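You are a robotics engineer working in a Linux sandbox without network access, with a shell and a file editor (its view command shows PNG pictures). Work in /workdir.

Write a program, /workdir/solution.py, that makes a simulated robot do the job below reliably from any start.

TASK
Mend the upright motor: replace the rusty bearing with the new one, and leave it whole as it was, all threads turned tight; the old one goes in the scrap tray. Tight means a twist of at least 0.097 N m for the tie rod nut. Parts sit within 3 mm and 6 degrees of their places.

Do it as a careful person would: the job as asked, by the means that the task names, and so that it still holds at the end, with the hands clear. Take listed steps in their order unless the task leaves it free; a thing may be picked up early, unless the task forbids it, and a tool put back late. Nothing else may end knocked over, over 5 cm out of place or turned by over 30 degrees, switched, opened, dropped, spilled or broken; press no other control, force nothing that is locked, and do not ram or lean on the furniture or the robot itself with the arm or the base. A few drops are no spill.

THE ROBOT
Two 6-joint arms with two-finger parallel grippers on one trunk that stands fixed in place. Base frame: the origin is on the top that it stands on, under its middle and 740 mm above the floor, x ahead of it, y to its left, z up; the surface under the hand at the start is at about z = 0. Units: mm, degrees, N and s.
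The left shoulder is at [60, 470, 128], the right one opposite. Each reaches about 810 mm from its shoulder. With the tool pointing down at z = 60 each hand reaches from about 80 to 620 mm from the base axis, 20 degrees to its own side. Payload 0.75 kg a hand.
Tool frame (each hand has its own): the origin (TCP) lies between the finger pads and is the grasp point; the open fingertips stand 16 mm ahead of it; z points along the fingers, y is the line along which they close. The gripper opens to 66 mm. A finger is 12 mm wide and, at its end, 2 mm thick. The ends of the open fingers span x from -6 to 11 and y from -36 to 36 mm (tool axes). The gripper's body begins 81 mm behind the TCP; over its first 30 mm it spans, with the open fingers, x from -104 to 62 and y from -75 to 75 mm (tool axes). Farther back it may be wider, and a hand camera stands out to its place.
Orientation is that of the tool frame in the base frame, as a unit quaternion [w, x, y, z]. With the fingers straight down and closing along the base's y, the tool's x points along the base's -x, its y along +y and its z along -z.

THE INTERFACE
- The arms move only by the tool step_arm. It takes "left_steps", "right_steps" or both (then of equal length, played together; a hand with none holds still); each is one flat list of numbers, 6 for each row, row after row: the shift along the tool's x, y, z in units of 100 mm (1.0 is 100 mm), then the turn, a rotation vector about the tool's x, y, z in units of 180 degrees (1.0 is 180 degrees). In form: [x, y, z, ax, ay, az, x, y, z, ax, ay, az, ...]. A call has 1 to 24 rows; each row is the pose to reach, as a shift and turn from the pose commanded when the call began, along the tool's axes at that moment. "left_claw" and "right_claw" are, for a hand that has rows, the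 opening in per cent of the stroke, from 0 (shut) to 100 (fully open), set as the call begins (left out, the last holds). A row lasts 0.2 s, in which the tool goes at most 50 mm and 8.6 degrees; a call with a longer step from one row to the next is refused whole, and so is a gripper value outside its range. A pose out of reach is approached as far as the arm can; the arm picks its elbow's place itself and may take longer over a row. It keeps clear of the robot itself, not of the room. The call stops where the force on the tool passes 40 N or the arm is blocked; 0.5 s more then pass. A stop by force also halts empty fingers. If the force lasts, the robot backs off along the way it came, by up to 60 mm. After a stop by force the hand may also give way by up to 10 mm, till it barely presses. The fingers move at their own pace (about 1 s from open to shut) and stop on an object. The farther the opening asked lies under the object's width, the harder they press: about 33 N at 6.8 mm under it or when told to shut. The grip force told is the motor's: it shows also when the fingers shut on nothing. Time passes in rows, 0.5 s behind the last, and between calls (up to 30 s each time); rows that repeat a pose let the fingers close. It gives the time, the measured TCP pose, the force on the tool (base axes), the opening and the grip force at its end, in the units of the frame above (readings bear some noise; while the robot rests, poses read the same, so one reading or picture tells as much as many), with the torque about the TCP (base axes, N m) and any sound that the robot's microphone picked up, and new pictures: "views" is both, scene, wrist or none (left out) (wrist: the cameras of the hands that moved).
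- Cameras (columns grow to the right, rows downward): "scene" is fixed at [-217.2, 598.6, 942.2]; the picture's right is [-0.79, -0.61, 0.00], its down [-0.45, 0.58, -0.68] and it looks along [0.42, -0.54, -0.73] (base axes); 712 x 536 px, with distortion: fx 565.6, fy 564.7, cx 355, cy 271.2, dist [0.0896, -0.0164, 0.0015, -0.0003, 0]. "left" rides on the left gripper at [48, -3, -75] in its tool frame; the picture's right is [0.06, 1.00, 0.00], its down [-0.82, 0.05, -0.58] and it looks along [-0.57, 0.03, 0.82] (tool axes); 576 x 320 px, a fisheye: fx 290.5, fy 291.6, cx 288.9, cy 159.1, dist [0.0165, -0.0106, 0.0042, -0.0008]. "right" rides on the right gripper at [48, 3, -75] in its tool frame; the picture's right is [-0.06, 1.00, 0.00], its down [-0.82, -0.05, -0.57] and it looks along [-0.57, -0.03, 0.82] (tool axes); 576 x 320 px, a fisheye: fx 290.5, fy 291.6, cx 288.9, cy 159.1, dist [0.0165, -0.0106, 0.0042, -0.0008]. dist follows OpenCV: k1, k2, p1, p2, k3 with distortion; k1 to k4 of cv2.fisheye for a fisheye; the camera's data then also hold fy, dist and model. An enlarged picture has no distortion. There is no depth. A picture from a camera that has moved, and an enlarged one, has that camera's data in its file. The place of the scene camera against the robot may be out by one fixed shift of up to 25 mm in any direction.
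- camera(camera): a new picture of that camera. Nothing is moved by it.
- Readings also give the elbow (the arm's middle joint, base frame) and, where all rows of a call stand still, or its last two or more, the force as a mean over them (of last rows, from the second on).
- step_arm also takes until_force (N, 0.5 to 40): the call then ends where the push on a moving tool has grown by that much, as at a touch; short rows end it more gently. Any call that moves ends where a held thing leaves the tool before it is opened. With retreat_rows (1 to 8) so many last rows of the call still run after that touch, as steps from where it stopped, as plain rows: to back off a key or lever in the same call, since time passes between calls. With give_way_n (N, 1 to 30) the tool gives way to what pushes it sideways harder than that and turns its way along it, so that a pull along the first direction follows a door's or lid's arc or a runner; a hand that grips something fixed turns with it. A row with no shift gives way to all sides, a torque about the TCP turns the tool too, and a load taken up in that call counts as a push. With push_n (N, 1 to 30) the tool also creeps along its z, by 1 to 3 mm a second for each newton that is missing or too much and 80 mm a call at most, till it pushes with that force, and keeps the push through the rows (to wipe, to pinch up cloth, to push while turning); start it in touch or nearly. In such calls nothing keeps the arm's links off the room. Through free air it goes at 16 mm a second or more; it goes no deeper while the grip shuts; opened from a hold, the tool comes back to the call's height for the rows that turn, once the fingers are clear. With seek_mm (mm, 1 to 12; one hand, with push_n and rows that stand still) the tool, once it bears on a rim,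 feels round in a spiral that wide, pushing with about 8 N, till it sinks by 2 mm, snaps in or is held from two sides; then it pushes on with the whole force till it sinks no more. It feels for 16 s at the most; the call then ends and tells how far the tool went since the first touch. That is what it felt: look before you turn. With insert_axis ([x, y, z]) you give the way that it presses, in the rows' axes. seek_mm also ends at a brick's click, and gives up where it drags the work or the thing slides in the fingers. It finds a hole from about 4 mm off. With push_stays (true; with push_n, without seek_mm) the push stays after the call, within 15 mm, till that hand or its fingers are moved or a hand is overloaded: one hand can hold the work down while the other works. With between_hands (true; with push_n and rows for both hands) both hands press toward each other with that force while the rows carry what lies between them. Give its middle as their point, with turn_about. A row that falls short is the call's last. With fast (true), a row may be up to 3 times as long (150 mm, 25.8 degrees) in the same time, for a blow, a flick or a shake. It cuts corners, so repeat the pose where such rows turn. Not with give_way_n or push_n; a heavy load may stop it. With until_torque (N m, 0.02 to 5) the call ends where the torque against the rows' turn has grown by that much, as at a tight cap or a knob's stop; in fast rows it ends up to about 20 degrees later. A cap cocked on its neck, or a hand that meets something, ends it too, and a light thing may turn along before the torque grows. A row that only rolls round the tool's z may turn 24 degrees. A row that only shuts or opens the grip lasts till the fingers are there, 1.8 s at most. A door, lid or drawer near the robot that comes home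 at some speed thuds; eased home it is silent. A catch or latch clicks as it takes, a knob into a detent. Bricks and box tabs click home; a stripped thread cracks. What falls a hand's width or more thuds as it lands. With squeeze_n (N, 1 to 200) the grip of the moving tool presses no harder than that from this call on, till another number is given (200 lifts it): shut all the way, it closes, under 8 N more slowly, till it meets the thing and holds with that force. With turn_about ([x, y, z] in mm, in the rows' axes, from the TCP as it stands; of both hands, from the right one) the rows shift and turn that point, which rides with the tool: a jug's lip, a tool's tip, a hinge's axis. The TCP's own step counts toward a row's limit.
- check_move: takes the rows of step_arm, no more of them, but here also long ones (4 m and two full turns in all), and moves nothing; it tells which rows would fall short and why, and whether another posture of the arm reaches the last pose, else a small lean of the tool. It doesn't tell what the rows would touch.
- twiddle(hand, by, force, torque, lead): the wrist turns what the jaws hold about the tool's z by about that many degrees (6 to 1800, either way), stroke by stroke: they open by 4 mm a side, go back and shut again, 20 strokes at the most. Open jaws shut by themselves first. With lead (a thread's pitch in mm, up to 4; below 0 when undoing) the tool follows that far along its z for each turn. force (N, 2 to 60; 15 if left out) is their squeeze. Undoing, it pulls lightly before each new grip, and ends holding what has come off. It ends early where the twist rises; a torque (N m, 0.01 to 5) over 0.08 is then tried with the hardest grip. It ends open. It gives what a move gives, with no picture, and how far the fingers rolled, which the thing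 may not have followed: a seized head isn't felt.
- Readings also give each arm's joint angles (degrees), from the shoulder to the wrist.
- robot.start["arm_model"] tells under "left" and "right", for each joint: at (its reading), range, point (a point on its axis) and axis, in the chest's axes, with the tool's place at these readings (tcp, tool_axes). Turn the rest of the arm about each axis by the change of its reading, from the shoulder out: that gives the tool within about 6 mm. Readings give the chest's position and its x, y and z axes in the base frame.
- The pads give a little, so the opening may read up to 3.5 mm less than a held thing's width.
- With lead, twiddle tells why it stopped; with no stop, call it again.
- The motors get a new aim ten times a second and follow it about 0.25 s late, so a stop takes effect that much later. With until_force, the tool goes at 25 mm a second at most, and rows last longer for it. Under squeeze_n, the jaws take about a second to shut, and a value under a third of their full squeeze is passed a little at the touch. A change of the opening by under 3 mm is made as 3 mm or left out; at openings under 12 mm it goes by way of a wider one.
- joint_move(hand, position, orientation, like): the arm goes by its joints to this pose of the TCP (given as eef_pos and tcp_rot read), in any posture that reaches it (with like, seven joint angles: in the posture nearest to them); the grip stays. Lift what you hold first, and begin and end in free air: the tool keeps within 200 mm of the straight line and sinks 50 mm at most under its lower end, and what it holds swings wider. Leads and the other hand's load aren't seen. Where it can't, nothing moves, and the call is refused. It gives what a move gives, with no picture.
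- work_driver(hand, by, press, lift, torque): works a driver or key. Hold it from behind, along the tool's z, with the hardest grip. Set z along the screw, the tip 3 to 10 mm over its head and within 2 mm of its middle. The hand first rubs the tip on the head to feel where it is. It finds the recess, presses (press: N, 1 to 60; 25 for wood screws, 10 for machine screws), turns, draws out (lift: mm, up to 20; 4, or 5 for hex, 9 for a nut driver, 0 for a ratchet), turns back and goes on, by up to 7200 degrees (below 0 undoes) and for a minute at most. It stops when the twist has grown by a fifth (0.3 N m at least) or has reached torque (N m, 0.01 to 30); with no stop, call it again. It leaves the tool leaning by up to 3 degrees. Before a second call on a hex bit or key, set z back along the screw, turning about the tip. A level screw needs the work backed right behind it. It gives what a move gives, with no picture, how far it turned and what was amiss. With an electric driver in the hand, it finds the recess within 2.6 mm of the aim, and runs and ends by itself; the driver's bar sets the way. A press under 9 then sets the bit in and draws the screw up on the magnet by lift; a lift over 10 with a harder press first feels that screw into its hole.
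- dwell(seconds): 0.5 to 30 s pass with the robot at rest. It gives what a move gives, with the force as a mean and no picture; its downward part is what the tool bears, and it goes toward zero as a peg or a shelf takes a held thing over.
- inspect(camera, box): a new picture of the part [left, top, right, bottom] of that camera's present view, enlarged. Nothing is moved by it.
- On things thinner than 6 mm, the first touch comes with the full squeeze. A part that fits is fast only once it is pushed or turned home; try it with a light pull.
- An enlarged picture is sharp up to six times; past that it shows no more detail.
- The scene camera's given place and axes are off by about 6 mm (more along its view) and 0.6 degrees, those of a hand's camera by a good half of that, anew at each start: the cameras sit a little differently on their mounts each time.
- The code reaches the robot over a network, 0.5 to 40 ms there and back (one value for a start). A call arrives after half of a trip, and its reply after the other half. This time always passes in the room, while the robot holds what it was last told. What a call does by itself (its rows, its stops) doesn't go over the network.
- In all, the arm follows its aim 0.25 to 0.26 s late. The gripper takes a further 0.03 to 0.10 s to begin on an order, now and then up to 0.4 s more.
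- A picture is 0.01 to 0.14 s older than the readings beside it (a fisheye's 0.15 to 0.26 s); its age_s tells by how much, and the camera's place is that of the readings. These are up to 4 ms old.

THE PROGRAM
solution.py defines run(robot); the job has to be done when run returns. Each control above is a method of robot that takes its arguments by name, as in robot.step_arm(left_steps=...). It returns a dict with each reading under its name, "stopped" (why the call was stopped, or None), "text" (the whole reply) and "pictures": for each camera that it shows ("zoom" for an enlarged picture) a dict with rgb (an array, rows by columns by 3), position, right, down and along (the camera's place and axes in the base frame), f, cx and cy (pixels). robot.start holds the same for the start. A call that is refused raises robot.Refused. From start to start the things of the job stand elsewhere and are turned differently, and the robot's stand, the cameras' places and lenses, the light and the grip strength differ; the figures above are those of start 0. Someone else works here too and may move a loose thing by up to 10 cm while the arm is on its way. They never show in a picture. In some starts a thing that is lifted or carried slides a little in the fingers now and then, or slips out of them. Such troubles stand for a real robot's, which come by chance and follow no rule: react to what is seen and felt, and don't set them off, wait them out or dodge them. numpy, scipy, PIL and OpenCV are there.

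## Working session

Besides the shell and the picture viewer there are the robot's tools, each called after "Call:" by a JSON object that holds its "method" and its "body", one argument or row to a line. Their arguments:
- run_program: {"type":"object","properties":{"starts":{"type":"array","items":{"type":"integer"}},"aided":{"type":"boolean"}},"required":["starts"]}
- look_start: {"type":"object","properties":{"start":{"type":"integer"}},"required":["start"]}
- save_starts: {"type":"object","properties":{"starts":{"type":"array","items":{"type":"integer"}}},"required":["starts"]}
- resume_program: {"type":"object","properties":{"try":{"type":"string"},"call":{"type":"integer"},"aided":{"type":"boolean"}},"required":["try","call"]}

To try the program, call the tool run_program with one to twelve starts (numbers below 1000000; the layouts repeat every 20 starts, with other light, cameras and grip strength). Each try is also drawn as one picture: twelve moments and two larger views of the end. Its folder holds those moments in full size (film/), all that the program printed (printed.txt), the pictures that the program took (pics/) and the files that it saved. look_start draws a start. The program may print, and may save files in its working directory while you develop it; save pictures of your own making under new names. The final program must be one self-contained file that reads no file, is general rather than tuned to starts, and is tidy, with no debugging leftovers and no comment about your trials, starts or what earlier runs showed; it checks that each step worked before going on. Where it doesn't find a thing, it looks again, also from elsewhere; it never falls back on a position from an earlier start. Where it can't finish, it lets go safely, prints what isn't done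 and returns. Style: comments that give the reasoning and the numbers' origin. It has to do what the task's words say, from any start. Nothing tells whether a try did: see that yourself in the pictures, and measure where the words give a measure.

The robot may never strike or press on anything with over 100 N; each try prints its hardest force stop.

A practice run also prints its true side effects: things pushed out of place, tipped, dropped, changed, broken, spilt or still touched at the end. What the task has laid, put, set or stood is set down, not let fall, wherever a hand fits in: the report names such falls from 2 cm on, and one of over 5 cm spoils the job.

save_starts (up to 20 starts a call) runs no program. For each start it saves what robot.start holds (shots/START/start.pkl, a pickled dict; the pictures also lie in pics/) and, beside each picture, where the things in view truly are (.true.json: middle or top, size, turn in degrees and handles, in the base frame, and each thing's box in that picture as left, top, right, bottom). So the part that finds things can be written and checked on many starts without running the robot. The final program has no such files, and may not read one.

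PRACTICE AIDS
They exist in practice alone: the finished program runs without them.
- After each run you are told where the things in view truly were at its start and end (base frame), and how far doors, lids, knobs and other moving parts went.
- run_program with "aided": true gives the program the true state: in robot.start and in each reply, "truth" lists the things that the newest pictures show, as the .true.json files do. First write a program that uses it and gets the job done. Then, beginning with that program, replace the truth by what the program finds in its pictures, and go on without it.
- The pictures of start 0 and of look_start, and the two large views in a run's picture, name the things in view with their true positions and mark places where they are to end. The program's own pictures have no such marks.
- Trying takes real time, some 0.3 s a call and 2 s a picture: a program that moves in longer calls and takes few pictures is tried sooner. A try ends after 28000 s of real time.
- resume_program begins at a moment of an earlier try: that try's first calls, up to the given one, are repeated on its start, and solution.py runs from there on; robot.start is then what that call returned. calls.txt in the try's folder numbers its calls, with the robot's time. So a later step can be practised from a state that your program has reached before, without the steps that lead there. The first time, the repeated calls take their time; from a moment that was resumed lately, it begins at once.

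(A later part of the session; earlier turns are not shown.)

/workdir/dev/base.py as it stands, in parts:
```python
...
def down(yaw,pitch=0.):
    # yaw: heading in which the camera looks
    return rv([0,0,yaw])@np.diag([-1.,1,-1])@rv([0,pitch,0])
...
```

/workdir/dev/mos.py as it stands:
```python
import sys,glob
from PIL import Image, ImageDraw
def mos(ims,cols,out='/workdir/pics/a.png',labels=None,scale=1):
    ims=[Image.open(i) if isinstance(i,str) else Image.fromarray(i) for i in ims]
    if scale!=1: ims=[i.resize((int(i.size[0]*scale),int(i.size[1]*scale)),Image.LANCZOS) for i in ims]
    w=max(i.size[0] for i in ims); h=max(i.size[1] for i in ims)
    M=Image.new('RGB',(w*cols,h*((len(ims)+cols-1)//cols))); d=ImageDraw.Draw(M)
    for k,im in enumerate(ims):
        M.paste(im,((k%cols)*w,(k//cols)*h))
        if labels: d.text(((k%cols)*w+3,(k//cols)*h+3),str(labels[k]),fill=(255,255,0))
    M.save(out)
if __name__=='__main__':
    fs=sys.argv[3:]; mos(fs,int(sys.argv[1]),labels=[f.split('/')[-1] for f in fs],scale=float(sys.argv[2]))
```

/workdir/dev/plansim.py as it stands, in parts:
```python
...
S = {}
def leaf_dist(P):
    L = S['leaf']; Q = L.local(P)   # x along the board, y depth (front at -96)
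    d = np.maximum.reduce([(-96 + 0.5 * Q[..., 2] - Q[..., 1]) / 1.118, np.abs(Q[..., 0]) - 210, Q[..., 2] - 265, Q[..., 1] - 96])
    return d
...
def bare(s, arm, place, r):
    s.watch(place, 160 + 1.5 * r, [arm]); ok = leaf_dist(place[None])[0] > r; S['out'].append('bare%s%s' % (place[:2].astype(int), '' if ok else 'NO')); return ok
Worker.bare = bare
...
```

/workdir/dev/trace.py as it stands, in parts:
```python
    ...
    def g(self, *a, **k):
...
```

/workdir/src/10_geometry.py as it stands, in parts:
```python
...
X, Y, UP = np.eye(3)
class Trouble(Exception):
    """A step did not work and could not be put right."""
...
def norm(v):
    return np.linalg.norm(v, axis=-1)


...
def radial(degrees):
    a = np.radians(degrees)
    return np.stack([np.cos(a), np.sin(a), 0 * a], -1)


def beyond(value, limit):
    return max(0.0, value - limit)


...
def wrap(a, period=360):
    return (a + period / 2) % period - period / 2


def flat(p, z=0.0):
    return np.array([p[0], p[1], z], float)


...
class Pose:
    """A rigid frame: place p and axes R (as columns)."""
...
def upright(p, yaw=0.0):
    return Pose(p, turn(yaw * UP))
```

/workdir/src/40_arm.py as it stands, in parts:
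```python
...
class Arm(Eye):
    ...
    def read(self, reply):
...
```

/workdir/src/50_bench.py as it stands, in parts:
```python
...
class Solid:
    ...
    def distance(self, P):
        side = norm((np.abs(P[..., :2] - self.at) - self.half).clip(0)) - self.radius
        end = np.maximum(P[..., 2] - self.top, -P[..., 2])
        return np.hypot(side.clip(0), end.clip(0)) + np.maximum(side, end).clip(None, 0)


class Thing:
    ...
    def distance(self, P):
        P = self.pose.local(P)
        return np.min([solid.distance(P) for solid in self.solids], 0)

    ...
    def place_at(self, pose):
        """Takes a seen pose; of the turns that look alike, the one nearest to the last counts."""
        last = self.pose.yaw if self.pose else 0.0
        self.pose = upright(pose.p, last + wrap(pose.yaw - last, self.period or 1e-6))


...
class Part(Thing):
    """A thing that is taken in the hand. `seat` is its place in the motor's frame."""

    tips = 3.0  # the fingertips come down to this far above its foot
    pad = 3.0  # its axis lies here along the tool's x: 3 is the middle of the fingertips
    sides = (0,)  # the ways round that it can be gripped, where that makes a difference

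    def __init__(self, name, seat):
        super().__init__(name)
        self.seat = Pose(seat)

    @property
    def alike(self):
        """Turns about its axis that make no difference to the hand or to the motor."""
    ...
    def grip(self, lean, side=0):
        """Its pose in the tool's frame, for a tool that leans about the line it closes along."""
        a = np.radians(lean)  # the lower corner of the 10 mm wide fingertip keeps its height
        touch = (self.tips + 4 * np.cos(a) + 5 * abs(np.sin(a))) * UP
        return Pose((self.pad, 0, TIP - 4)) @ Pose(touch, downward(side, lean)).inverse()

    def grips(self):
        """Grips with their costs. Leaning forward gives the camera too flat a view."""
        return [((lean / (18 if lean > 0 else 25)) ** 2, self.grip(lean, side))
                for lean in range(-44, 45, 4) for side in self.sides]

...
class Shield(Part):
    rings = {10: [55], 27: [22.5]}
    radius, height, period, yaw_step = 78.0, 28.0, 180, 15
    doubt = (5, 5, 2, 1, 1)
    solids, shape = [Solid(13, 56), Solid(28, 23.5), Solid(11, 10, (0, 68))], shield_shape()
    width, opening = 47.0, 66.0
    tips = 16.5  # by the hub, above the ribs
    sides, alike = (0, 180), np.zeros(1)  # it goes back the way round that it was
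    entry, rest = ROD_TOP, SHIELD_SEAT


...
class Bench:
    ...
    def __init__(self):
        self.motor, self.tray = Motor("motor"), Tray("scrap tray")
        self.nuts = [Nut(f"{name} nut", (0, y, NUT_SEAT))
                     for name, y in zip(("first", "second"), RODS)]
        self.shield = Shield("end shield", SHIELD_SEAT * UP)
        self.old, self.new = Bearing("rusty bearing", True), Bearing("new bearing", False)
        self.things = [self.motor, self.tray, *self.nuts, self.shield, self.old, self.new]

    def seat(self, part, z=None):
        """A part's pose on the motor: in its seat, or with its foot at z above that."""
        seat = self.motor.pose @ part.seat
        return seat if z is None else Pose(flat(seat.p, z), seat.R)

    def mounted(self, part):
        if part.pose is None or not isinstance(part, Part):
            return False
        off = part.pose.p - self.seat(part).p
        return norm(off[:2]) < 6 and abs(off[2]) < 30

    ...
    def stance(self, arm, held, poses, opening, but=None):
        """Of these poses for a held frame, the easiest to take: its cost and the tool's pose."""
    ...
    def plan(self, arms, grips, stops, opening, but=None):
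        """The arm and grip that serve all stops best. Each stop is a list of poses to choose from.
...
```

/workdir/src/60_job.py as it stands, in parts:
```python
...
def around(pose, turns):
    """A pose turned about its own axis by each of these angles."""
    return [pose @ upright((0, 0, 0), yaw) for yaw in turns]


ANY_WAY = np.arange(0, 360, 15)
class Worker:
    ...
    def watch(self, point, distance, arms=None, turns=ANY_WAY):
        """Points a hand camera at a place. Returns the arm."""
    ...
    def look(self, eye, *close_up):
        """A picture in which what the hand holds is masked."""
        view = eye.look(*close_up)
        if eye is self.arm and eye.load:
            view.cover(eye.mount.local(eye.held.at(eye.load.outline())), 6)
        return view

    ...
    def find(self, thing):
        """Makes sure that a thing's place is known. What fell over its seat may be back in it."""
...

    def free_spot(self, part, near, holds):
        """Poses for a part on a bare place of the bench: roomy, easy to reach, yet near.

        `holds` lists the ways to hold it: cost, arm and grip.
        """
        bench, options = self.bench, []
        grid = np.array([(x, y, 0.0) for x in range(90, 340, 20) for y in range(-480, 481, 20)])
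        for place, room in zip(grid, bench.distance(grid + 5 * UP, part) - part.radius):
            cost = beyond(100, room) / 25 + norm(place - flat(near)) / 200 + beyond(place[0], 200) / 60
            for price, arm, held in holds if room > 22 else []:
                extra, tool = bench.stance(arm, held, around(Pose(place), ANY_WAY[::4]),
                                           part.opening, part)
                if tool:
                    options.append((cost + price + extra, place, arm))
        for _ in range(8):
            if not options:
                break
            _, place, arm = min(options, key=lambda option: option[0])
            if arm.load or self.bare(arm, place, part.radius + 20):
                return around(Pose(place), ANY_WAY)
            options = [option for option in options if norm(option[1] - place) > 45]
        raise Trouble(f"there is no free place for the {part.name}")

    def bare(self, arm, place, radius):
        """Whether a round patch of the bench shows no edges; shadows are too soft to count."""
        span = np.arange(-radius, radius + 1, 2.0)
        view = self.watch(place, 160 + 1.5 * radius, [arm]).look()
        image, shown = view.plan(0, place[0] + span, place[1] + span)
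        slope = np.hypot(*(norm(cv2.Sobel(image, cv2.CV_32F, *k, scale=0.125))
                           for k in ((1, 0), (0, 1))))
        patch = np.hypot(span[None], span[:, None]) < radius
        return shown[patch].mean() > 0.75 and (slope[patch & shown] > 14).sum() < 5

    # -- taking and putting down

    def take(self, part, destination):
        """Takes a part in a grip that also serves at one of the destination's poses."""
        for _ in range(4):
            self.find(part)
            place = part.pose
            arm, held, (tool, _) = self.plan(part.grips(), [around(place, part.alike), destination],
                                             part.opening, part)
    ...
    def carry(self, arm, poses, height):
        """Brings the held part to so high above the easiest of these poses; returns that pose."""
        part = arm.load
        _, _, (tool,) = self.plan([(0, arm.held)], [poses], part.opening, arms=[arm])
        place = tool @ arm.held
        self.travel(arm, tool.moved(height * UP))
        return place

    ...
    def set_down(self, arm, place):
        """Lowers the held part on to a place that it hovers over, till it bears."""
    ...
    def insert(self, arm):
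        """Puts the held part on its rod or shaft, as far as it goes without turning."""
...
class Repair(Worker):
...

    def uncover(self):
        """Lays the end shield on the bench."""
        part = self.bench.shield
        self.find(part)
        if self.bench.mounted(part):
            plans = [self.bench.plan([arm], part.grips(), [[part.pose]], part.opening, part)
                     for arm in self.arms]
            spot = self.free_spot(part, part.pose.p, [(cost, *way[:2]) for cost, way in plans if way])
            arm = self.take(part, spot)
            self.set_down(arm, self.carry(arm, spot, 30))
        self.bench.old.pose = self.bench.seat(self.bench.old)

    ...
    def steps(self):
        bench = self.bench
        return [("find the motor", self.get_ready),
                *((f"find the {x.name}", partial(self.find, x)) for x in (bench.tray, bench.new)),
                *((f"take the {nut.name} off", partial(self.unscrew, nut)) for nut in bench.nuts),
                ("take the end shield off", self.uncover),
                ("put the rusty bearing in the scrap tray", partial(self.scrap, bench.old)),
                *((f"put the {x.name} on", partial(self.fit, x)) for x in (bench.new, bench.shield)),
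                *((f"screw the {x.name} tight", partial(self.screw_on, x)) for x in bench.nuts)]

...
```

```bash
cd /workdir; python3 - <<'E'
p='src/50_bench.py'; s=open(p).read()
s=s.replace("self.pose = upright(pose.p, last + wrap(pose.yaw - last, self.period or 1e-6))",
"""self.pose = upright(flat(pose.p, max(pose.p[2], 0)),
                            last + wrap(pose.yaw - last, self.period or 1e-6))""")
s=s.replace('''        return [((lean / (18 if lean > 0 else 25)) ** 2, self.grip(lean, side))
                for lean in range(-44, 45, 4) for side in self.sides]''','''        return [((lean / (18 if lean > 0 else 25)) ** 2 + price, self.grip(lean, side))
                for lean in range(-44, 45, 4) for side, price in self.sides.items()]''')
s=s.replace("    sides = (0,)  # the ways round that it can be gripped, where that makes a difference","    sides = {0: 0.0}  # the ways round to grip it, where that makes a difference, with their costs")
s=s.replace('''    sides, alike = (0, 180), np.zeros(1)  # it goes back the way round that it was
''','''    alike = np.zeros(1)  # it goes back the way round that it was
    sides = {side: abs(wrap(side, 180)) / 90 for side in range(0, 360, 30)}  # best, both lugs show
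''')
s=s.replace('''        self.things = [self.motor, self.tray, *self.nuts, self.shield, self.old, self.new]
''','''        self.things = [self.motor, self.tray, *self.nuts, self.shield, self.old, self.new]
        self.clutter = []  # points of the top where something unknown was seen
        self.spots = {}  # the places on it that are kept for parts
''')
open(p,'w').write(s)

p='src/60_job.py'; s=open(p).read()
old=s[s.index("    def free_spot(self"):s.index("    # -- taking and putting down")]
new='''    def free_spot(self, part, near, holds):
        """Poses for a part on a bare place of the bench: roomy, easy to reach, yet near.

        `holds` lists the ways to hold it: cost, arm and grip.
        """
        bench, options = self.bench, []
        grid = np.array([(x, y, 0.0) for x in range(90, 340, 20) for y in range(-480, 481, 20)])
        rooms = np.min([bench.distance(grid + 5 * UP, part)]
                       + [norm(grid - spot) - other.radius for other, spot in bench.spots.items()
                          if other is not part], 0) - part.radius
        for place, room in zip(grid[rooms > 18], rooms[rooms > 18]):
            cost = (beyond(60, room) / 30 + norm(place - flat(near)) / 300
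                    + beyond(place[0] + part.radius, 220) / 50)
            for price, arm, held in holds:
                extra, tool = bench.stance(arm, held, around(Pose(place), ANY_WAY[::4]),
                                           part.opening, part)
                if tool:
                    options.append((cost + price + extra, place, arm))
        radius = part.radius + 18
        for _, place, arm in sorted(options, key=lambda option: option[0]):
            if all(norm(point - place) > radius for point in bench.clutter):
                if arm.load or self.bare(arm, place, radius):
                    bench.spots[part] = place
                    return around(Pose(place), ANY_WAY)
        raise Trouble(f"there is no free place for the {part.name}")

    def bare(self, arm, place, radius):
        """Whether a round patch of the bench shows no edges; shadows are too soft to count."""
        span = np.arange(-radius, radius + 1, 2.0)
        view = self.watch(place, 160 + 1.5 * radius, [arm]).look()
        image, shown = view.plan(0, place[0] + span, place[1] + span)
        slope = np.hypot(*(norm(cv2.Sobel(image, cv2.CV_32F, *k, scale=0.125))
                           for k in ((1, 0), (0, 1))))
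        patch = np.hypot(span[None], span[:, None]) < radius
        i, j = np.nonzero(patch & shown & (slope > 14))
        if len(i) >= 5:
            self.bench.clutter += list(place + np.c_[span[j], span[i], 0 * i][::len(i) // 100 + 1])
        return len(i) < 5 and shown[patch].mean() > 0.7

'''
s=s.replace(old,new)
old=s[s.index("    def uncover(self"):s.index("        self.bench.old.pose = self.bench.seat(self.bench.old)")]
new='''    def shield_spot(self):
        """The shield needs the most room, so its place is chosen before the nuts are put down."""
        part = self.bench.shield
        plans = [self.bench.plan([arm], part.grips(), [[part.pose]], part.opening, part)
                 for arm in self.arms]
        return self.free_spot(part, part.pose.p, [(cost, *way[:2]) for cost, way in plans if way])

    def uncover(self):
        """Lays the end shield on the bench."""
        part = self.bench.shield
        self.find(part)
        if self.bench.mounted(part):
            spot = self.shield_spot()
            arm = self.take(part, spot)
            self.set_down(arm, self.carry(arm, spot, 30))
'''
s=s.replace(old,new)
s=s.replace('''                *((f"take the {nut.name} off"''','''                ("find a place for the end shield", self.shield_spot),
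                *((f"take the {nut.name} off"''')
open(p,'w').write(s)
p='dev/plansim.py'; s=open(p).read()
s=s.replace("S['out'].append('bare%s%s'","""g = place + r * np.concatenate([radial(np.arange(0, 360, 10.)) * k for k in (.3, .6, .8, 1)]); s.bench.clutter += list(g[leaf_dist(g) < 0]); S['out'].append('bare%s%s'""").replace("ok = leaf_dist(place[None])[0] > r;","ok = leaf_dist(place[None])[0] * 1.118 > r;")
open(p,'w').write(s)
E
(python3 dev/plansim.py 0 0 1 2 3 4 5 6 7 8 9 > /tmp/a.txt 2>&1 & python3 dev/plansim.py 0 10 11 12 13 14 15 16 17 18 19 > /tmp/b.txt 2>&1; wait); cat /tmp/a.txt /tmp/b.txt
```

```text
 0 ok leaf(118, 'take the second nut off', array([383., 181., 172.])) cpu6 | end:l0/0.1 end:r16/1.4 bare[210 300] fir:l0/0.0 bare[230 440] sec:l0/0.0 bare[250 -40] end:l0/0.1 end:r16/1.4 bare[210 300] end:l0/0.1 rus:r16/1.0 new:r40/5.7 new:l0/0.3 end:l0/0.1 fir:l0/0.0 fir:l0/0.0 sec:l0/0.0 sec:l0/0.0
 1 FAIL ['put the new bearing on: no hand gets at [  52. -149.    0.]'] leaf(61, 'take the second nut off', array([271.,  54.,  92.])) cpu8 | end:r0/0.1 end:l16/1.4 bare[130 140] fir:l0/0.1 bare[210 260] sec:r0/0.3 bare[210  40] end:r0/0.1 end:l16/1.4 bare[ 90 180] end:l16/1.5 rus:r0/0.3 new:-
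 2 FAIL ['put the new bearing on: no hand gets at [82. 72.  0.]'] leaf(115, 'take the first nut off', array([230., 440.,  17.])) cpu6 | end:l0/0.1 end:r16/1.4 bare[210 300] fir:l0/0.0 bare[230 440] sec:l0/0.0 bare[210 480] end:l0/0.1 end:r16/1.4 bare[210 300] end:l0/0.1 rus:l4/0.1 new:-
 3 ok leaf(106, 'screw the first nut tight', array([211., 380.,  19.])) cpu8 | end:l8/0.2 end:r12/0.6 bare[150 260] fir:l1/0.8 bare[210 380] sec:r7/23.1 bare[ 210 -100] end:l8/0.2 end:r12/0.6 bare[150 260] end:l8/0.2 rus:r16/0.9 new:r16/0.7 new:l8/0.5 end:l8/0.2 fir:l4/0.1 fir:l1/0.8 sec:r12/0.7 sec:r7/22.3
 4 ok leaf(50, 'screw the first nut tight', array([211., 380.,  19.])) cpu8 | end:l8/0.2 end:r12/0.6 bare[150 260] fir:l1/0.8 bare[210 380] sec:r7/23.1 bare[ 190 -100] end:l8/0.2 end:r12/0.6 bare[150 260] end:l8/0.2 rus:r16/0.9 new:r44/6.4 new:l8/0.5 end:l8/0.2 fir:l4/0.1 fir:l1/0.8 sec:r12/0.7 sec:r7/22.3
 5 ok leaf(39, 'take the second nut off', array([358., 144., 170.])) cpu7 | end:l0/0.1 end:r16/1.4 bare[210 300] fir:l0/0.0 bare[210 -60] sec:l0/0.0 bare[230 440] end:l0/0.1 end:r16/1.4 bare[210 300] end:l0/0.1 rus:r16/1.0 new:l4/0.4 new:l0/0.0 end:l0/0.1 fir:l0/0.1 fir:l0/0.0 sec:l0/0.0 sec:l0/0.0
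 6 ok leaf(44, 'take the second nut off', array([318., 151., 207.])) cpu7 | end:l0/0.1 end:r16/1.4 bare[210 300] fir:l0/0.0 bare[230 440] sec:l0/0.0 bare[210 -80] end:l0/0.1 end:r16/1.4 bare[210 300] end:l0/0.1 rus:r16/1.1 new:l4/0.5 new:l0/0.0 end:l0/0.1 fir:l0/0.0 fir:l0/0.0 sec:l4/0.1 sec:l0/0.0
 7 ok leaf(72, 'take the end shield off', array([212., 298.,  30.])) cpu7 | end:l0/0.1 end:r16/1.4 bare[210 300] fir:l0/0.0 bare[210 -60] sec:l0/0.0 bare[270 -40] end:l0/0.1 end:r16/1.4 bare[210 300] end:l0/0.1 rus:r16/1.1 new:r16/0.8 new:l0/0.3 end:l0/0.1 fir:l0/0.1 fir:l0/0.0 sec:l0/0.0 sec:l0/0.0
 8 ok leaf(48, 'take the second nut off', array([375., 246., 176.])) cpu6 | end:l0/0.1 end:r16/1.4 bare[210 300] fir:l0/0.0 bare[230 440] sec:l0/0.0 bare[250 -40] end:l0/0.1 end:r16/1.4 bare[210 300] end:l0/0.1 rus:r12/1.1 new:r28/1.8 new:l0/0.3 end:l0/0.1 fir:l0/0.0 fir:l0/0.0 sec:l0/0.0 sec:l0/0.0
 9 ok leaf(27, 'take the second nut off', array([210., 340.,  17.])) cpu9 | end:l0/0.1 end:r16/1.4 bare[210 300]NO bare[190 300]NO bare[  90 -260] fir:l0/0.3 bare[170 260] sec:l0/0.0 bare[210 340] end:l0/0.1 end:r16/1.4 bare[  90 -260] end:r16/1.5 rus:r16/0.8 new:r40/5.9 new:l0/0.3 end:r16/1.8 fir:l0/0.3 fir:l0/0.0 sec:l0/0.0 sec:l0/0.0
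10 ok leaf(4, 'take the second nut off', array([335., 152., 166.])) cpu6 | end:l0/0.1 end:r16/1.4 bare[210 300] fir:l0/0.0 bare[230 440] sec:l0/0.0 bare[290 -40] end:l0/0.1 end:r16/1.4 bare[210 300] end:l0/0.1 rus:r16/1.1 new:l0/0.3 new:l0/0.0 end:l0/0.1 fir:l0/0.0 fir:l0/0.0 sec:l4/0.1 sec:l0/0.0
11 ok leaf(117, 'take the first nut off', array([210., 340.,  17.])) cpu7 | end:r0/0.1 end:l0/0.1 bare[130 220] fir:l0/0.0 bare[210 340] sec:r0/0.3 bare[ 110 -300] end:r0/0.1 end:l0/0.1 bare[130 220] end:l4/0.1 rus:r0/0.3 new:r24/1.4 new:r0/0.0 end:l4/0.4 fir:l0/0.0 fir:l0/0.0 sec:r0/0.3 sec:r0/0.0
12 ok leaf(86, 'screw the second nut tight', array([231., 460.,  19.])) cpu8 | end:l0/0.1 end:r0/0.5 bare[150 260] fir:l0/0.0 bare[210 380] sec:l0/0.1 bare[230 460] end:l0/0.1 end:r0/0.5 bare[150 260] end:l0/0.1 rus:r4/0.5 new:r20/0.9 new:r4/0.1 end:l0/0.4 fir:l0/0.0 fir:l0/0.0 sec:l4/0.0 sec:l0/0.1
13 ok leaf(93, 'screw the second nut tight', array([331., 187., 233.])) cpu8 | end:l0/0.1 end:r0/0.5 bare[150 260] fir:l0/0.0 bare[210 380] sec:l0/0.1 bare[230 460] end:l0/0.1 end:r0/0.5 bare[150 260] end:l0/0.1 rus:r4/0.4 new:r4/0.1 new:r4/0.1 end:l0/0.4 fir:l0/0.0 fir:l0/0.0 sec:l4/0.1 sec:l0/0.1
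14 ok leaf(5, 'take the second nut off', array([210., 480.,  17.])) cpu7 | end:l0/0.1 end:r16/1.4 bare[210 300] fir:l0/0.0 bare[230 440] sec:l0/0.0 bare[210 480] end:l0/0.1 end:r16/1.4 bare[210 300] end:l0/0.1 rus:r16/1.1 new:r24/1.7 new:l0/0.3 end:l0/0.1 fir:l0/0.0 fir:l0/0.0 sec:l0/0.0 sec:l0/0.0
15 ok leaf(76, 'take the end shield off', array([212., 298.,  30.])) cpu6 | end:l0/0.1 end:r16/1.4 bare[210 300] fir:l0/0.0 bare[210 -60] sec:l0/0.0 bare[270 -40] end:l0/0.1 end:r16/1.4 bare[210 300] end:l0/0.1 rus:r16/1.1 new:r16/0.9 new:l0/0.3 end:l0/0.1 fir:l0/0.1 fir:l0/0.0 sec:l0/0.0 sec:l0/0.0
16 ok leaf(72, 'take the end shield off', array([212., 298.,  30.])) cpu7 | end:l0/0.1 end:r16/1.4 bare[210 300] fir:l0/0.0 bare[210 -40] sec:l0/0.0 bare[230 -80] end:l0/0.1 end:r16/1.4 bare[210 300] end:l0/0.1 rus:r16/1.1 new:r16/0.7 new:l0/0.3 end:l0/0.1 fir:l0/0.0 fir:l0/0.0 sec:l0/0.0 sec:l0/0.0
17 ok leaf(69, 'take the end shield off', array([213., 297.,  30.])) cpu8 | end:l4/0.1 end:r24/1.7 bare[210 300] fir:l0/0.0 bare[210 -60] sec:l6/17.3 bare[230 -20] end:l4/0.1 end:r24/1.7 bare[210 300] end:l4/0.1 rus:r20/1.4 new:r20/1.1 new:l4/0.4 end:l4/0.1 fir:l4/0.1 fir:l0/0.0 sec:l12/0.3 sec:l6/16.5
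18 ok leaf(135, 'take the end shield off', array([212., 298.,  30.])) cpu7 | end:l0/0.1 end:r16/1.4 bare[210 300] fir:l0/0.0 bare[210 -40] sec:l0/0.0 bare[210 -80] end:l0/0.1 end:r16/1.4 bare[210 300] end:l0/0.1 rus:r16/1.0 new:r28/2.4 new:l0/0.3 end:l0/0.1 fir:l0/0.0 fir:l0/0.0 sec:l0/0.2 sec:l0/0.0
19 ok leaf(104, 'take the end shield off', array([212., 298.,  30.])) cpu6 | end:l0/0.1 end:r16/1.4 bare[210 300] fir:l0/0.0 bare[210 -60] sec:l0/0.0 bare[270 -40] end:l0/0.1 end:r16/1.4 bare[210 300] end:l0/0.1 rus:r16/1.1 new:r32/2.4 new:l0/0.3 end:l0/0.1 fir:l0/0.1 fir:l0/0.0 sec:l0/0.0 sec:l0/0.0
```

```bash
cd /workdir; ls runs/030_start0/film runs/030_start1/film; python3 - <<'E'
from PIL import Image
import glob,sys
sys.path.insert(0,'dev')
from mos import mos
import numpy as np
fs=sorted(glob.glob('runs/030_start0/film/*'))
print(Image.open(fs[0]).size)
ims=[np.array(Image.open(fs[i]).convert('RGB').crop((280,130,500,350)).resize((660,660),Image.LANCZOS)) for i in (2,8,9,10)]
fs=sorted(glob.glob('runs/030_start1/film/*'))
ims+=[np.array(Image.open(fs[i]).convert('RGB').crop((330,100,550,320)).resize((660,660),Image.LANCZOS)) for i in (8,9)]
mos(ims,3)
E
```

```text
runs/030_start0/film:
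00_0s.png
01_30s.png
02_69s.png
03_94s.png
04_137s.png
05_196s.png
06_241s.png
07_334s.png
08_422s.png
09_514s.png
10_577s.png
11_619s.png

runs/030_start1/film:
00_0s.png
01_19s.png
02_50s.png
03_72s.png
04_90s.png
05_115s.png
06_158s.png
07_195s.png
08_236s.png
09_296s.png
10_377s.png
11_389s.png
(640, 400)
```

View /workdir/pics/a.png

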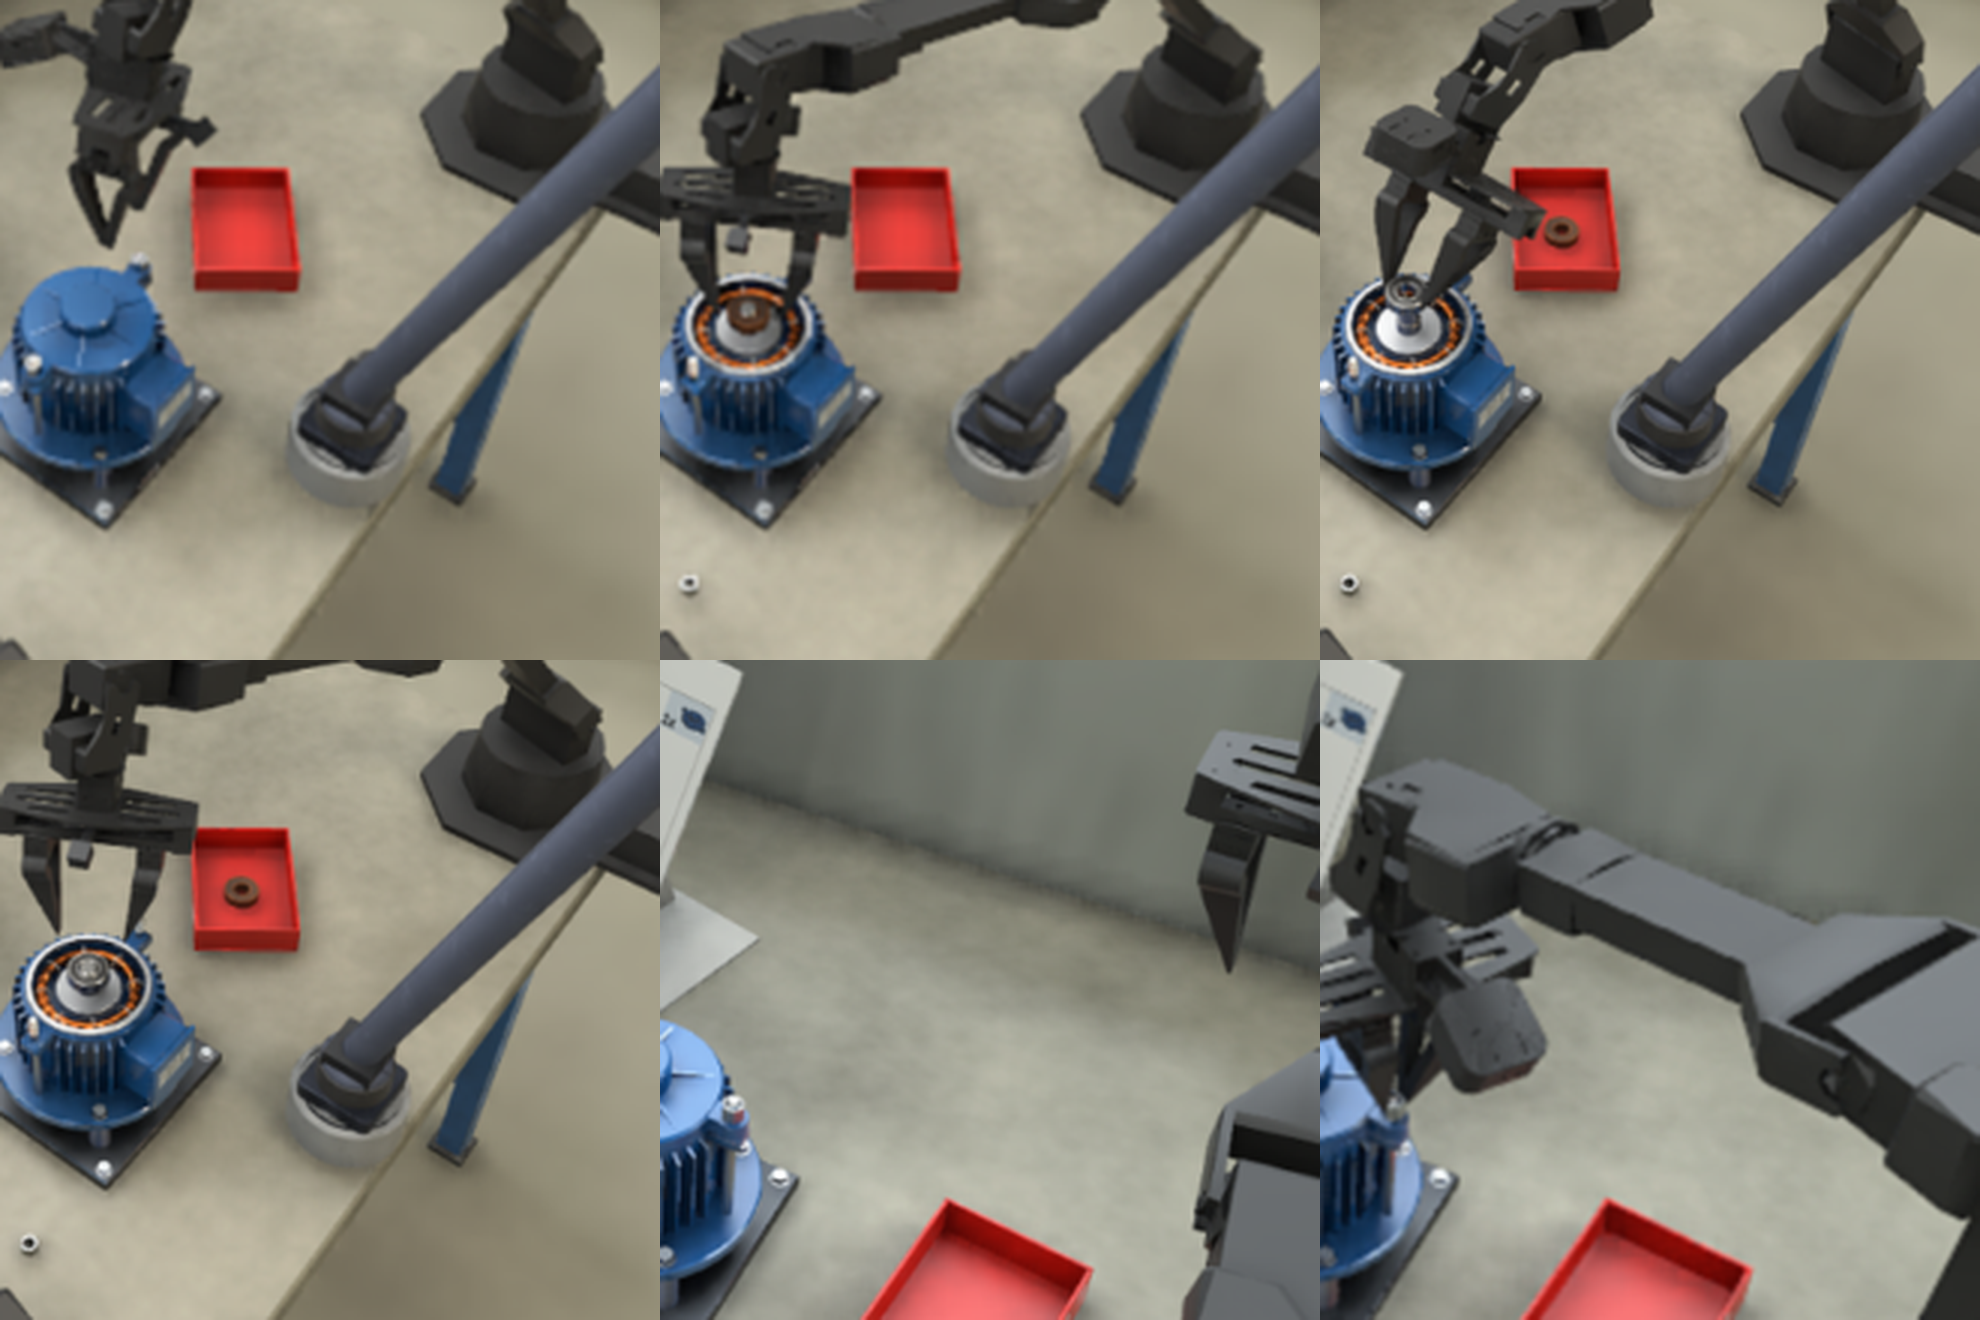

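```bash
cd /workdir; ls; ls src dev; wc -l src/*; cat dev/build.sh
```

```text
__pycache__
dev
pics
runs
shots
solution.py
src
start0
dev:
__pycache__
ba.py
ba0.pkl
base.py
build.sh
common.py
d1.pkl
fing.py
fing2.py
fit.py
harness.py
ident.py
lib.py
main.py
mos.py
opt.py
plansim.py
plot.py
res8.pkl
src_old
t1.py
t10.py
t11.py
t2.py
t3.py
t4.py
t5.py
t6.py
t7.py
t8.py
t9.py
trace.py
tri.py
trk.py
vis.py

src:
10_geometry.py
20_shapes.py
30_vision.py
40_arm.py
50_bench.py
60_job.py
  105 src/10_geometry.py
  190 src/20_shapes.py
  205 src/30_vision.py
  321 src/40_arm.py
  313 src/50_bench.py
  553 src/60_job.py
 1687 total
#!/bin/bash
# usage: build.sh [extra files]: concatenates the sources into solution.py
cd /workdir; cat $(ls src/[0-9]*.py) "$@" > solution.py; python3 -m py_compile solution.py
```

```bash
cd /workdir; cat src/10_geometry.py src/20_shapes.py
```

```text
from contextlib import suppress
from functools import partial

import cv2
import numpy as np
from scipy.optimize import least_squares
from scipy.spatial.transform import Rotation

X, Y, UP = np.eye(3)


class Trouble(Exception):
    """A step did not work and could not be put right."""


# ---------------------------------------------------------------- geometry

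def turn(vector):
    """Rotation matrix of a rotation vector in degrees."""
    return Rotation.from_rotvec(vector, degrees=True).as_matrix()


def angles(matrix):
    """Rotation vector, in degrees, of a rotation matrix."""
    return Rotation.from_matrix(matrix).as_rotvec(degrees=True)


def norm(v):
    return np.linalg.norm(v, axis=-1)


def unit(v):
    return v / norm(v)[..., None]


def radial(degrees):
    a = np.radians(degrees)
    return np.stack([np.cos(a), np.sin(a), 0 * a], -1)


def beyond(value, limit):
    return max(0.0, value - limit)


def heading(v):
    return np.degrees(np.arctan2(v[1], v[0]))


def wrap(a, period=360):
    return (a + period / 2) % period - period / 2


def flat(p, z=0.0):
    return np.array([p[0], p[1], z], float)


def downward(yaw, lean=0.0):
    """Tool axes with the fingers down and the hand camera looking towards `yaw`.

    A positive lean swings the fingertips towards `yaw`, the wrist away from it.
    """
    return turn(yaw * UP) @ np.diag([-1.0, 1.0, -1.0]) @ turn(-lean * Y)


class Pose:
    """A rigid frame: place p and axes R (as columns)."""

    def __init__(self, p=(0, 0, 0), R=np.eye(3)):
        self.p, self.R = np.array(p, float), np.array(R, float)

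    def __matmul__(self, other):
        return Pose(self.at(other.p), self.R @ other.R)

    def at(self, points):
        return np.asarray(points, float) @ self.R.T + self.p

    def local(self, points):
        return (np.asarray(points, float) - self.p) @ self.R

    def inverse(self):
        return Pose(-self.p @ self.R, self.R.T)

    def moved(self, shift):
        return Pose(self.p + shift, self.R)

    def nudged(self, x, pivot):
        """Turned by x[3:] about the pivot, then shifted by x[:3]."""
        Q = turn(x[3:])
        return Pose(pivot + Q @ (self.p - pivot) + x[:3], Q @ self.R)

    def gap(self, other):
        """Shift and turn that lead from this pose to the other."""
        return np.r_[other.p - self.p, angles(other.R @ self.R.T)]

    @property
    def yaw(self):
        return heading(self.R[:, 0])

    @property
    def tilt(self):
        return np.degrees(np.arccos(min(1.0, abs(self.R[2, 2]))))


def upright(p, yaw=0.0):
    return Pose(p, turn(yaw * UP))


# ---------------------------------------------------------------- shapes

class Shape:
    """Points on the edges of a body, and the solids that can hide them.

    Each edge row holds a point, its tangent and the normals of the two faces that meet there.
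    """

    def __init__(self, *parts):
        self.rows, self.sides, self.cylinders, self.boxes = (
            sum((getattr(part, name) for part in parts), [])
            for name in ("rows", "sides", "cylinders", "boxes"))

    def add(self, *fields):
        self.rows.append(np.stack(np.broadcast_arrays(*fields), 1).astype(float))

    def line(self, a, b, face1, face2, n):
        a, b = np.array(a, float), np.array(b, float)
        self.add(a + (b - a) * ((np.arange(n) + 0.5) / n)[:, None], unit(b - a), face1, face2)

    def lathe(self, profile, n, at=(0, 0), foot=0.0, arc=(0, 360)):
        """Circles at the corners of an (r, z) profile that runs up outside, then inward."""
        profile = np.array(profile, float) + (0, foot)
        run = unit(np.diff(profile, axis=0))
        e = radial(arc[0] + (np.arange(n) + 0.5) * (arc[1] - arc[0]) / n)
        for i in range(1, len(profile) - 1):
            faces = [dz * e - dr * UP for dr, dz in run[i - 1:i + 1]]
            self.add(flat(at, profile[i, 1]) + profile[i, 0] * e, np.cross(UP, e), *faces)

    def seen_from(self, eye):
        """Points and tangents of the edges that an eye at this place can see."""
        rows = list(self.rows)
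        for x, y, r, z0, z1, n in self.sides:  # outlines of round sides depend on the eye
            d = eye[:2] - (x, y)
            half = np.degrees(np.arccos(min(1, r / norm(d))))
            for e in radial(heading(d) + np.array([-half, half])):
                P = flat((x, y)) + r * e + np.linspace(z0, z1, n)[:, None] * UP
                rows.append(np.stack(np.broadcast_arrays(P, UP, eye - P, eye - P), 1))
        rows = np.concatenate(rows)
        to_eye = unit(eye - rows[:, 0])
        rows = rows[np.einsum("nfk,nk->nf", rows[:, 2:], to_eye).max(1) > 0.05]
        rows = rows[~self.hides(rows[:, 0], eye)]
        return rows[:, 0], rows[:, 1]

    def hides(self, P, eye):
        """Whether the way from each point to the eye cuts through over 0.8 mm of a solid."""
        D = unit(eye - P)
        hidden = np.zeros(len(P), bool)

        def slab(o, d, low, high):
            d = np.where(np.abs(d) < 1e-9, 1e-9, d)
            return np.sort([(low - o) / d, (high - o) / d], axis=0)

        for x, y, r, z0, z1 in self.cylinders:
            o = P[:, :2] - (x, y)
            a, b = (D[:, :2] ** 2).sum(1) + 1e-9, (o * D[:, :2]).sum(1)
            h = np.sqrt(np.maximum(b * b - a * ((o * o).sum(1) - r * r), 0))
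            t0, t1 = slab(P[:, 2], D[:, 2], z0, z1)
            hidden |= np.minimum(t1, (h - b) / a) > np.maximum(t0, (-h - b) / a).clip(0) + 0.8
        for yaw, low, high in self.boxes:
            Q = turn(yaw * UP)
            t0, t1 = slab(P @ Q, D @ Q, np.array(low), np.array(high))
            hidden |= t1.min(1) > t0.max(1).clip(0) + 0.8
        return hidden


# All dimensions (mm) are measured from enlarged pictures. A part's frame has its origin under
# its middle. The motor's has the tie rods on its y axis and the terminal box at -x.
RODS, ROD_TOP = (68.0, -68.0), 150.0
SHAFT_TOP, BEARING_SEAT = 148.0, 135.0
SHIELD_SEAT, NUT_SEAT = 125.0, 136.0
PITCH = 1.25  # the nuts are M8
THREAD_START = NUT_SEAT + 6 * PITCH  # a nut is free after six turns, and rests here
TRAY_HALF, TRAY_FLOOR, TRAY_RIM = np.array([70.0, 50.0]), 4.0, 32.0
TIP = 16.0  # the fingertips stand this far ahead of the TCP


def housing_shape():
    s = Shape()
    for e in radial(np.arange(0, 360, 90.0)):
        t = np.cross(UP, e)
        for half, z, *faces in ((82.7, 9.6, UP, e + UP), (84, 8.3, e, e + UP), (84, 0, e, e)):
            s.line(half * e - 80 * t + z * UP, half * e + 80 * t + z * UP, *faces, 30)
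        for half, z in ((73.1, 15.0), (52.1, 54.2)):  # bolts of the plate and of the flange
            at = ((e + t) * half)[:2]
            s.lathe([(4.8, z - 1), (4.8, z), (0, z)], 14, at)
            s.lathe([(6.6, z - 6), (6.6, z - 4.8), (0, z - 4.8)], 14, at)
            s.cylinders.append((*at, 4.8, z - 6, z - 0.5))
    s.lathe([(83, 40.1), (84, 40.1), (84, 47.2), (82.5, 48.7), (0, 48.7)], 140)
    s.cylinders += [(0, 0, 83.5, 40, 47.2), (0, 0, 55.7, 48, 122.3)]
    for yaw in range(5, 360, 10):  # cooling fins, left out at the rods and at the box
        if abs(yaw % 180 - 90) < 10 or abs(yaw - 180) < 20:
            continue
        e = radial(float(yaw))
        t = np.cross(UP, e)
        s.boxes.append((yaw, (50, -1.2, 58), (63.1, 1.2, 118.8)))
        for side in (-1.2 * t, 1.2 * t):
            corner = 63.1 * e + side + 118.8 * UP
            s.line(63.1 * e + side + 58 * UP, corner, e, unit(side), 7)
            s.line(57 * e + side + 121.6 * UP, corner, UP + e / 2, unit(side), 3)
    s.boxes.append((0, (-88.7, -22.7, 62), (-40, 22.7, 111.5)))  # the terminal box
    for x, y, side in ((-89.2, -23.2, -1), (-85.2, 23.2, 1)):
        s.line((x, -22, 113), (x, 22, 113), side * X, UP, 16)
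        s.line((-82, y, 112.1), (-60, y, 112.1), side * Y, UP, 10)
    for y in RODS:
        s.sides.append((0, y, 4, 54, 110, 10))
        s.lathe([(4, 147), (2.67, ROD_TOP), (0, ROD_TOP)], 12, (0, y))
        s.cylinders.append((0, y, 3.8, 50, 147))
        s.boxes.append((0, (-8.5, y - 9, 115), (8.5, y + 9, 124.7)))
    return s


def inside_shape():
    """What shows when the shield is off: the housing's rim, the rotor and the shaft."""
    s = Shape()
    s.lathe([(55.9, 120), (55.9, 124.8), (52, 124.8)], 100)
    s.lathe([(52, 125), (52, 127.4), (50.8, 129), (47, 128.8), (47, 120)], 100)
    s.lathe([(26.9, 110), (26.9, 122.6), (0, 122.6)], 70)
    s.lathe([(10.1, 123), (10.1, BEARING_SEAT), (0, BEARING_SEAT)], 24)
    s.lathe([(7.5, 140), (7.5, 146.4), (6.05, SHAFT_TOP), (0, SHAFT_TOP)], 24)
    s.cylinders += [(0, 0, 9.8, 120, 134.6), (0, 0, 7.2, 120, 146.2)]
    s.sides += [(0, y, 4, 127, 146, 8) for y in RODS]
    return s


def shield_shape(foot=0.0):
    s = Shape()
    s.lathe([(56, 0), (56, 8.8), (54, 10.9), (0, 10.9)], 140, foot=foot)
    s.lathe([(23.5, 15), (23.5, 25.8), (21.5, 28), (0, 28)], 60, foot=foot)  # the hub
    s.cylinders += [(0, 0, r, foot, foot + z)
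                    for r, z in ((55.7, 8.8), (53.7, 10.6), (23.2, 25.8), (21.2, 27.7))]
    s.sides += [(0, 0, 23.5, foot + 16, foot + 24, 4), (0, 0, 56, foot + 1, foot + 8, 3)]
    for e in radial(np.arange(0, 360, 60.0)):  # ribs
        for side in (-1.3 * np.cross(UP, e), 1.3 * np.cross(UP, e)):
            s.line(24 * e + side + (foot + 14.6) * UP, 49.7 * e + side + (foot + 11.4) * UP,
                   UP, unit(side), 10)
    for y in RODS:  # lugs
        out = np.sign(y) * 90
        s.lathe([(9.9, 0), (9.9, 10.5), (0, 10.5)], 24, (0, y), foot, (out - 110, out + 110))
        s.cylinders.append((0, y, 9.5, foot, foot + 10))
        s.boxes.append((out, (54, -7, foot), (68, 7, foot + 10.5)))
    return s


def bearing_shape(foot=0.0):
    s = Shape()
    s.lathe([(16, 0), (17.5, 0.9), (17.5, 10.1), (16, 11)], 60, foot=foot)
    s.lathe([(16, 11), (14.8, 10.9), (10.4, 10.9), (8.4, 11), (7.5, 10)], 48, foot=foot)
    s.sides.append((0, 0, 17.5, foot + 2, foot + 9, 3))
    s.cylinders.append((0, 0, 17.2, foot + 0.5, foot + 10))
    return s


def nut_shape():
    """A hexagon nut with corners on its x axis and a chamfered top."""
    s = Shape()
    s.lathe([(7, 10), (6.35, 10.9), (4.95, 10.9), (4.2, 10.1)], 30)
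    for yaw in range(0, 360, 60):
        a, face, b = radial(yaw + np.array([0.0, 30, 60]))
        s.line(7.5 * a, 7.5 * b, face, face, 8)
        s.line(7.5 * a + UP, 7.5 * a + 9 * UP, face, radial(yaw - 30.0), 6)
    s.cylinders.append((0, 0, 6.3, 0, 10))
    return s


def tray_shape():
    s = Shape()
    for yaw in range(0, 360, 90):
        e, t = radial(yaw + np.array([0.0, 90]))
        out, half = TRAY_HALF if yaw % 180 == 0 else TRAY_HALF[::-1]
        for inset, z, *faces in ((0, 0, e, e), (0, TRAY_RIM, e, UP), (3, TRAY_RIM, UP, UP)):
            middle = (out - inset) * e + z * UP
            s.line(middle - (half - 4) * t, middle + (half - 4) * t, *faces, 30)
        s.line(out * e + half * t, out * e + half * t + TRAY_RIM * UP, e, t, 8)
    return s


def finger_shape(width):
    """Outline of the two fingertips as the hand camera sees it, in the tool's frame."""
    s = Shape()
    for side in (-1, 1):
        def corner(x, y, z):
            return x, side * (width / 2 - 0.09 + y), z
        far, near, outer = corner(-1.58, 0, TIP), corner(8.45, 0, TIP), corner(8.45, 1.59, TIP)
        for a, b, n in ((far, near, 14), (near, outer, 2), (far, corner(-13.09, 3.22, -16), 24),
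                        (outer, corner(14.62, 16.27, -16), 24)):
            s.line(a, b, -UP, -UP, n)
    return s
```

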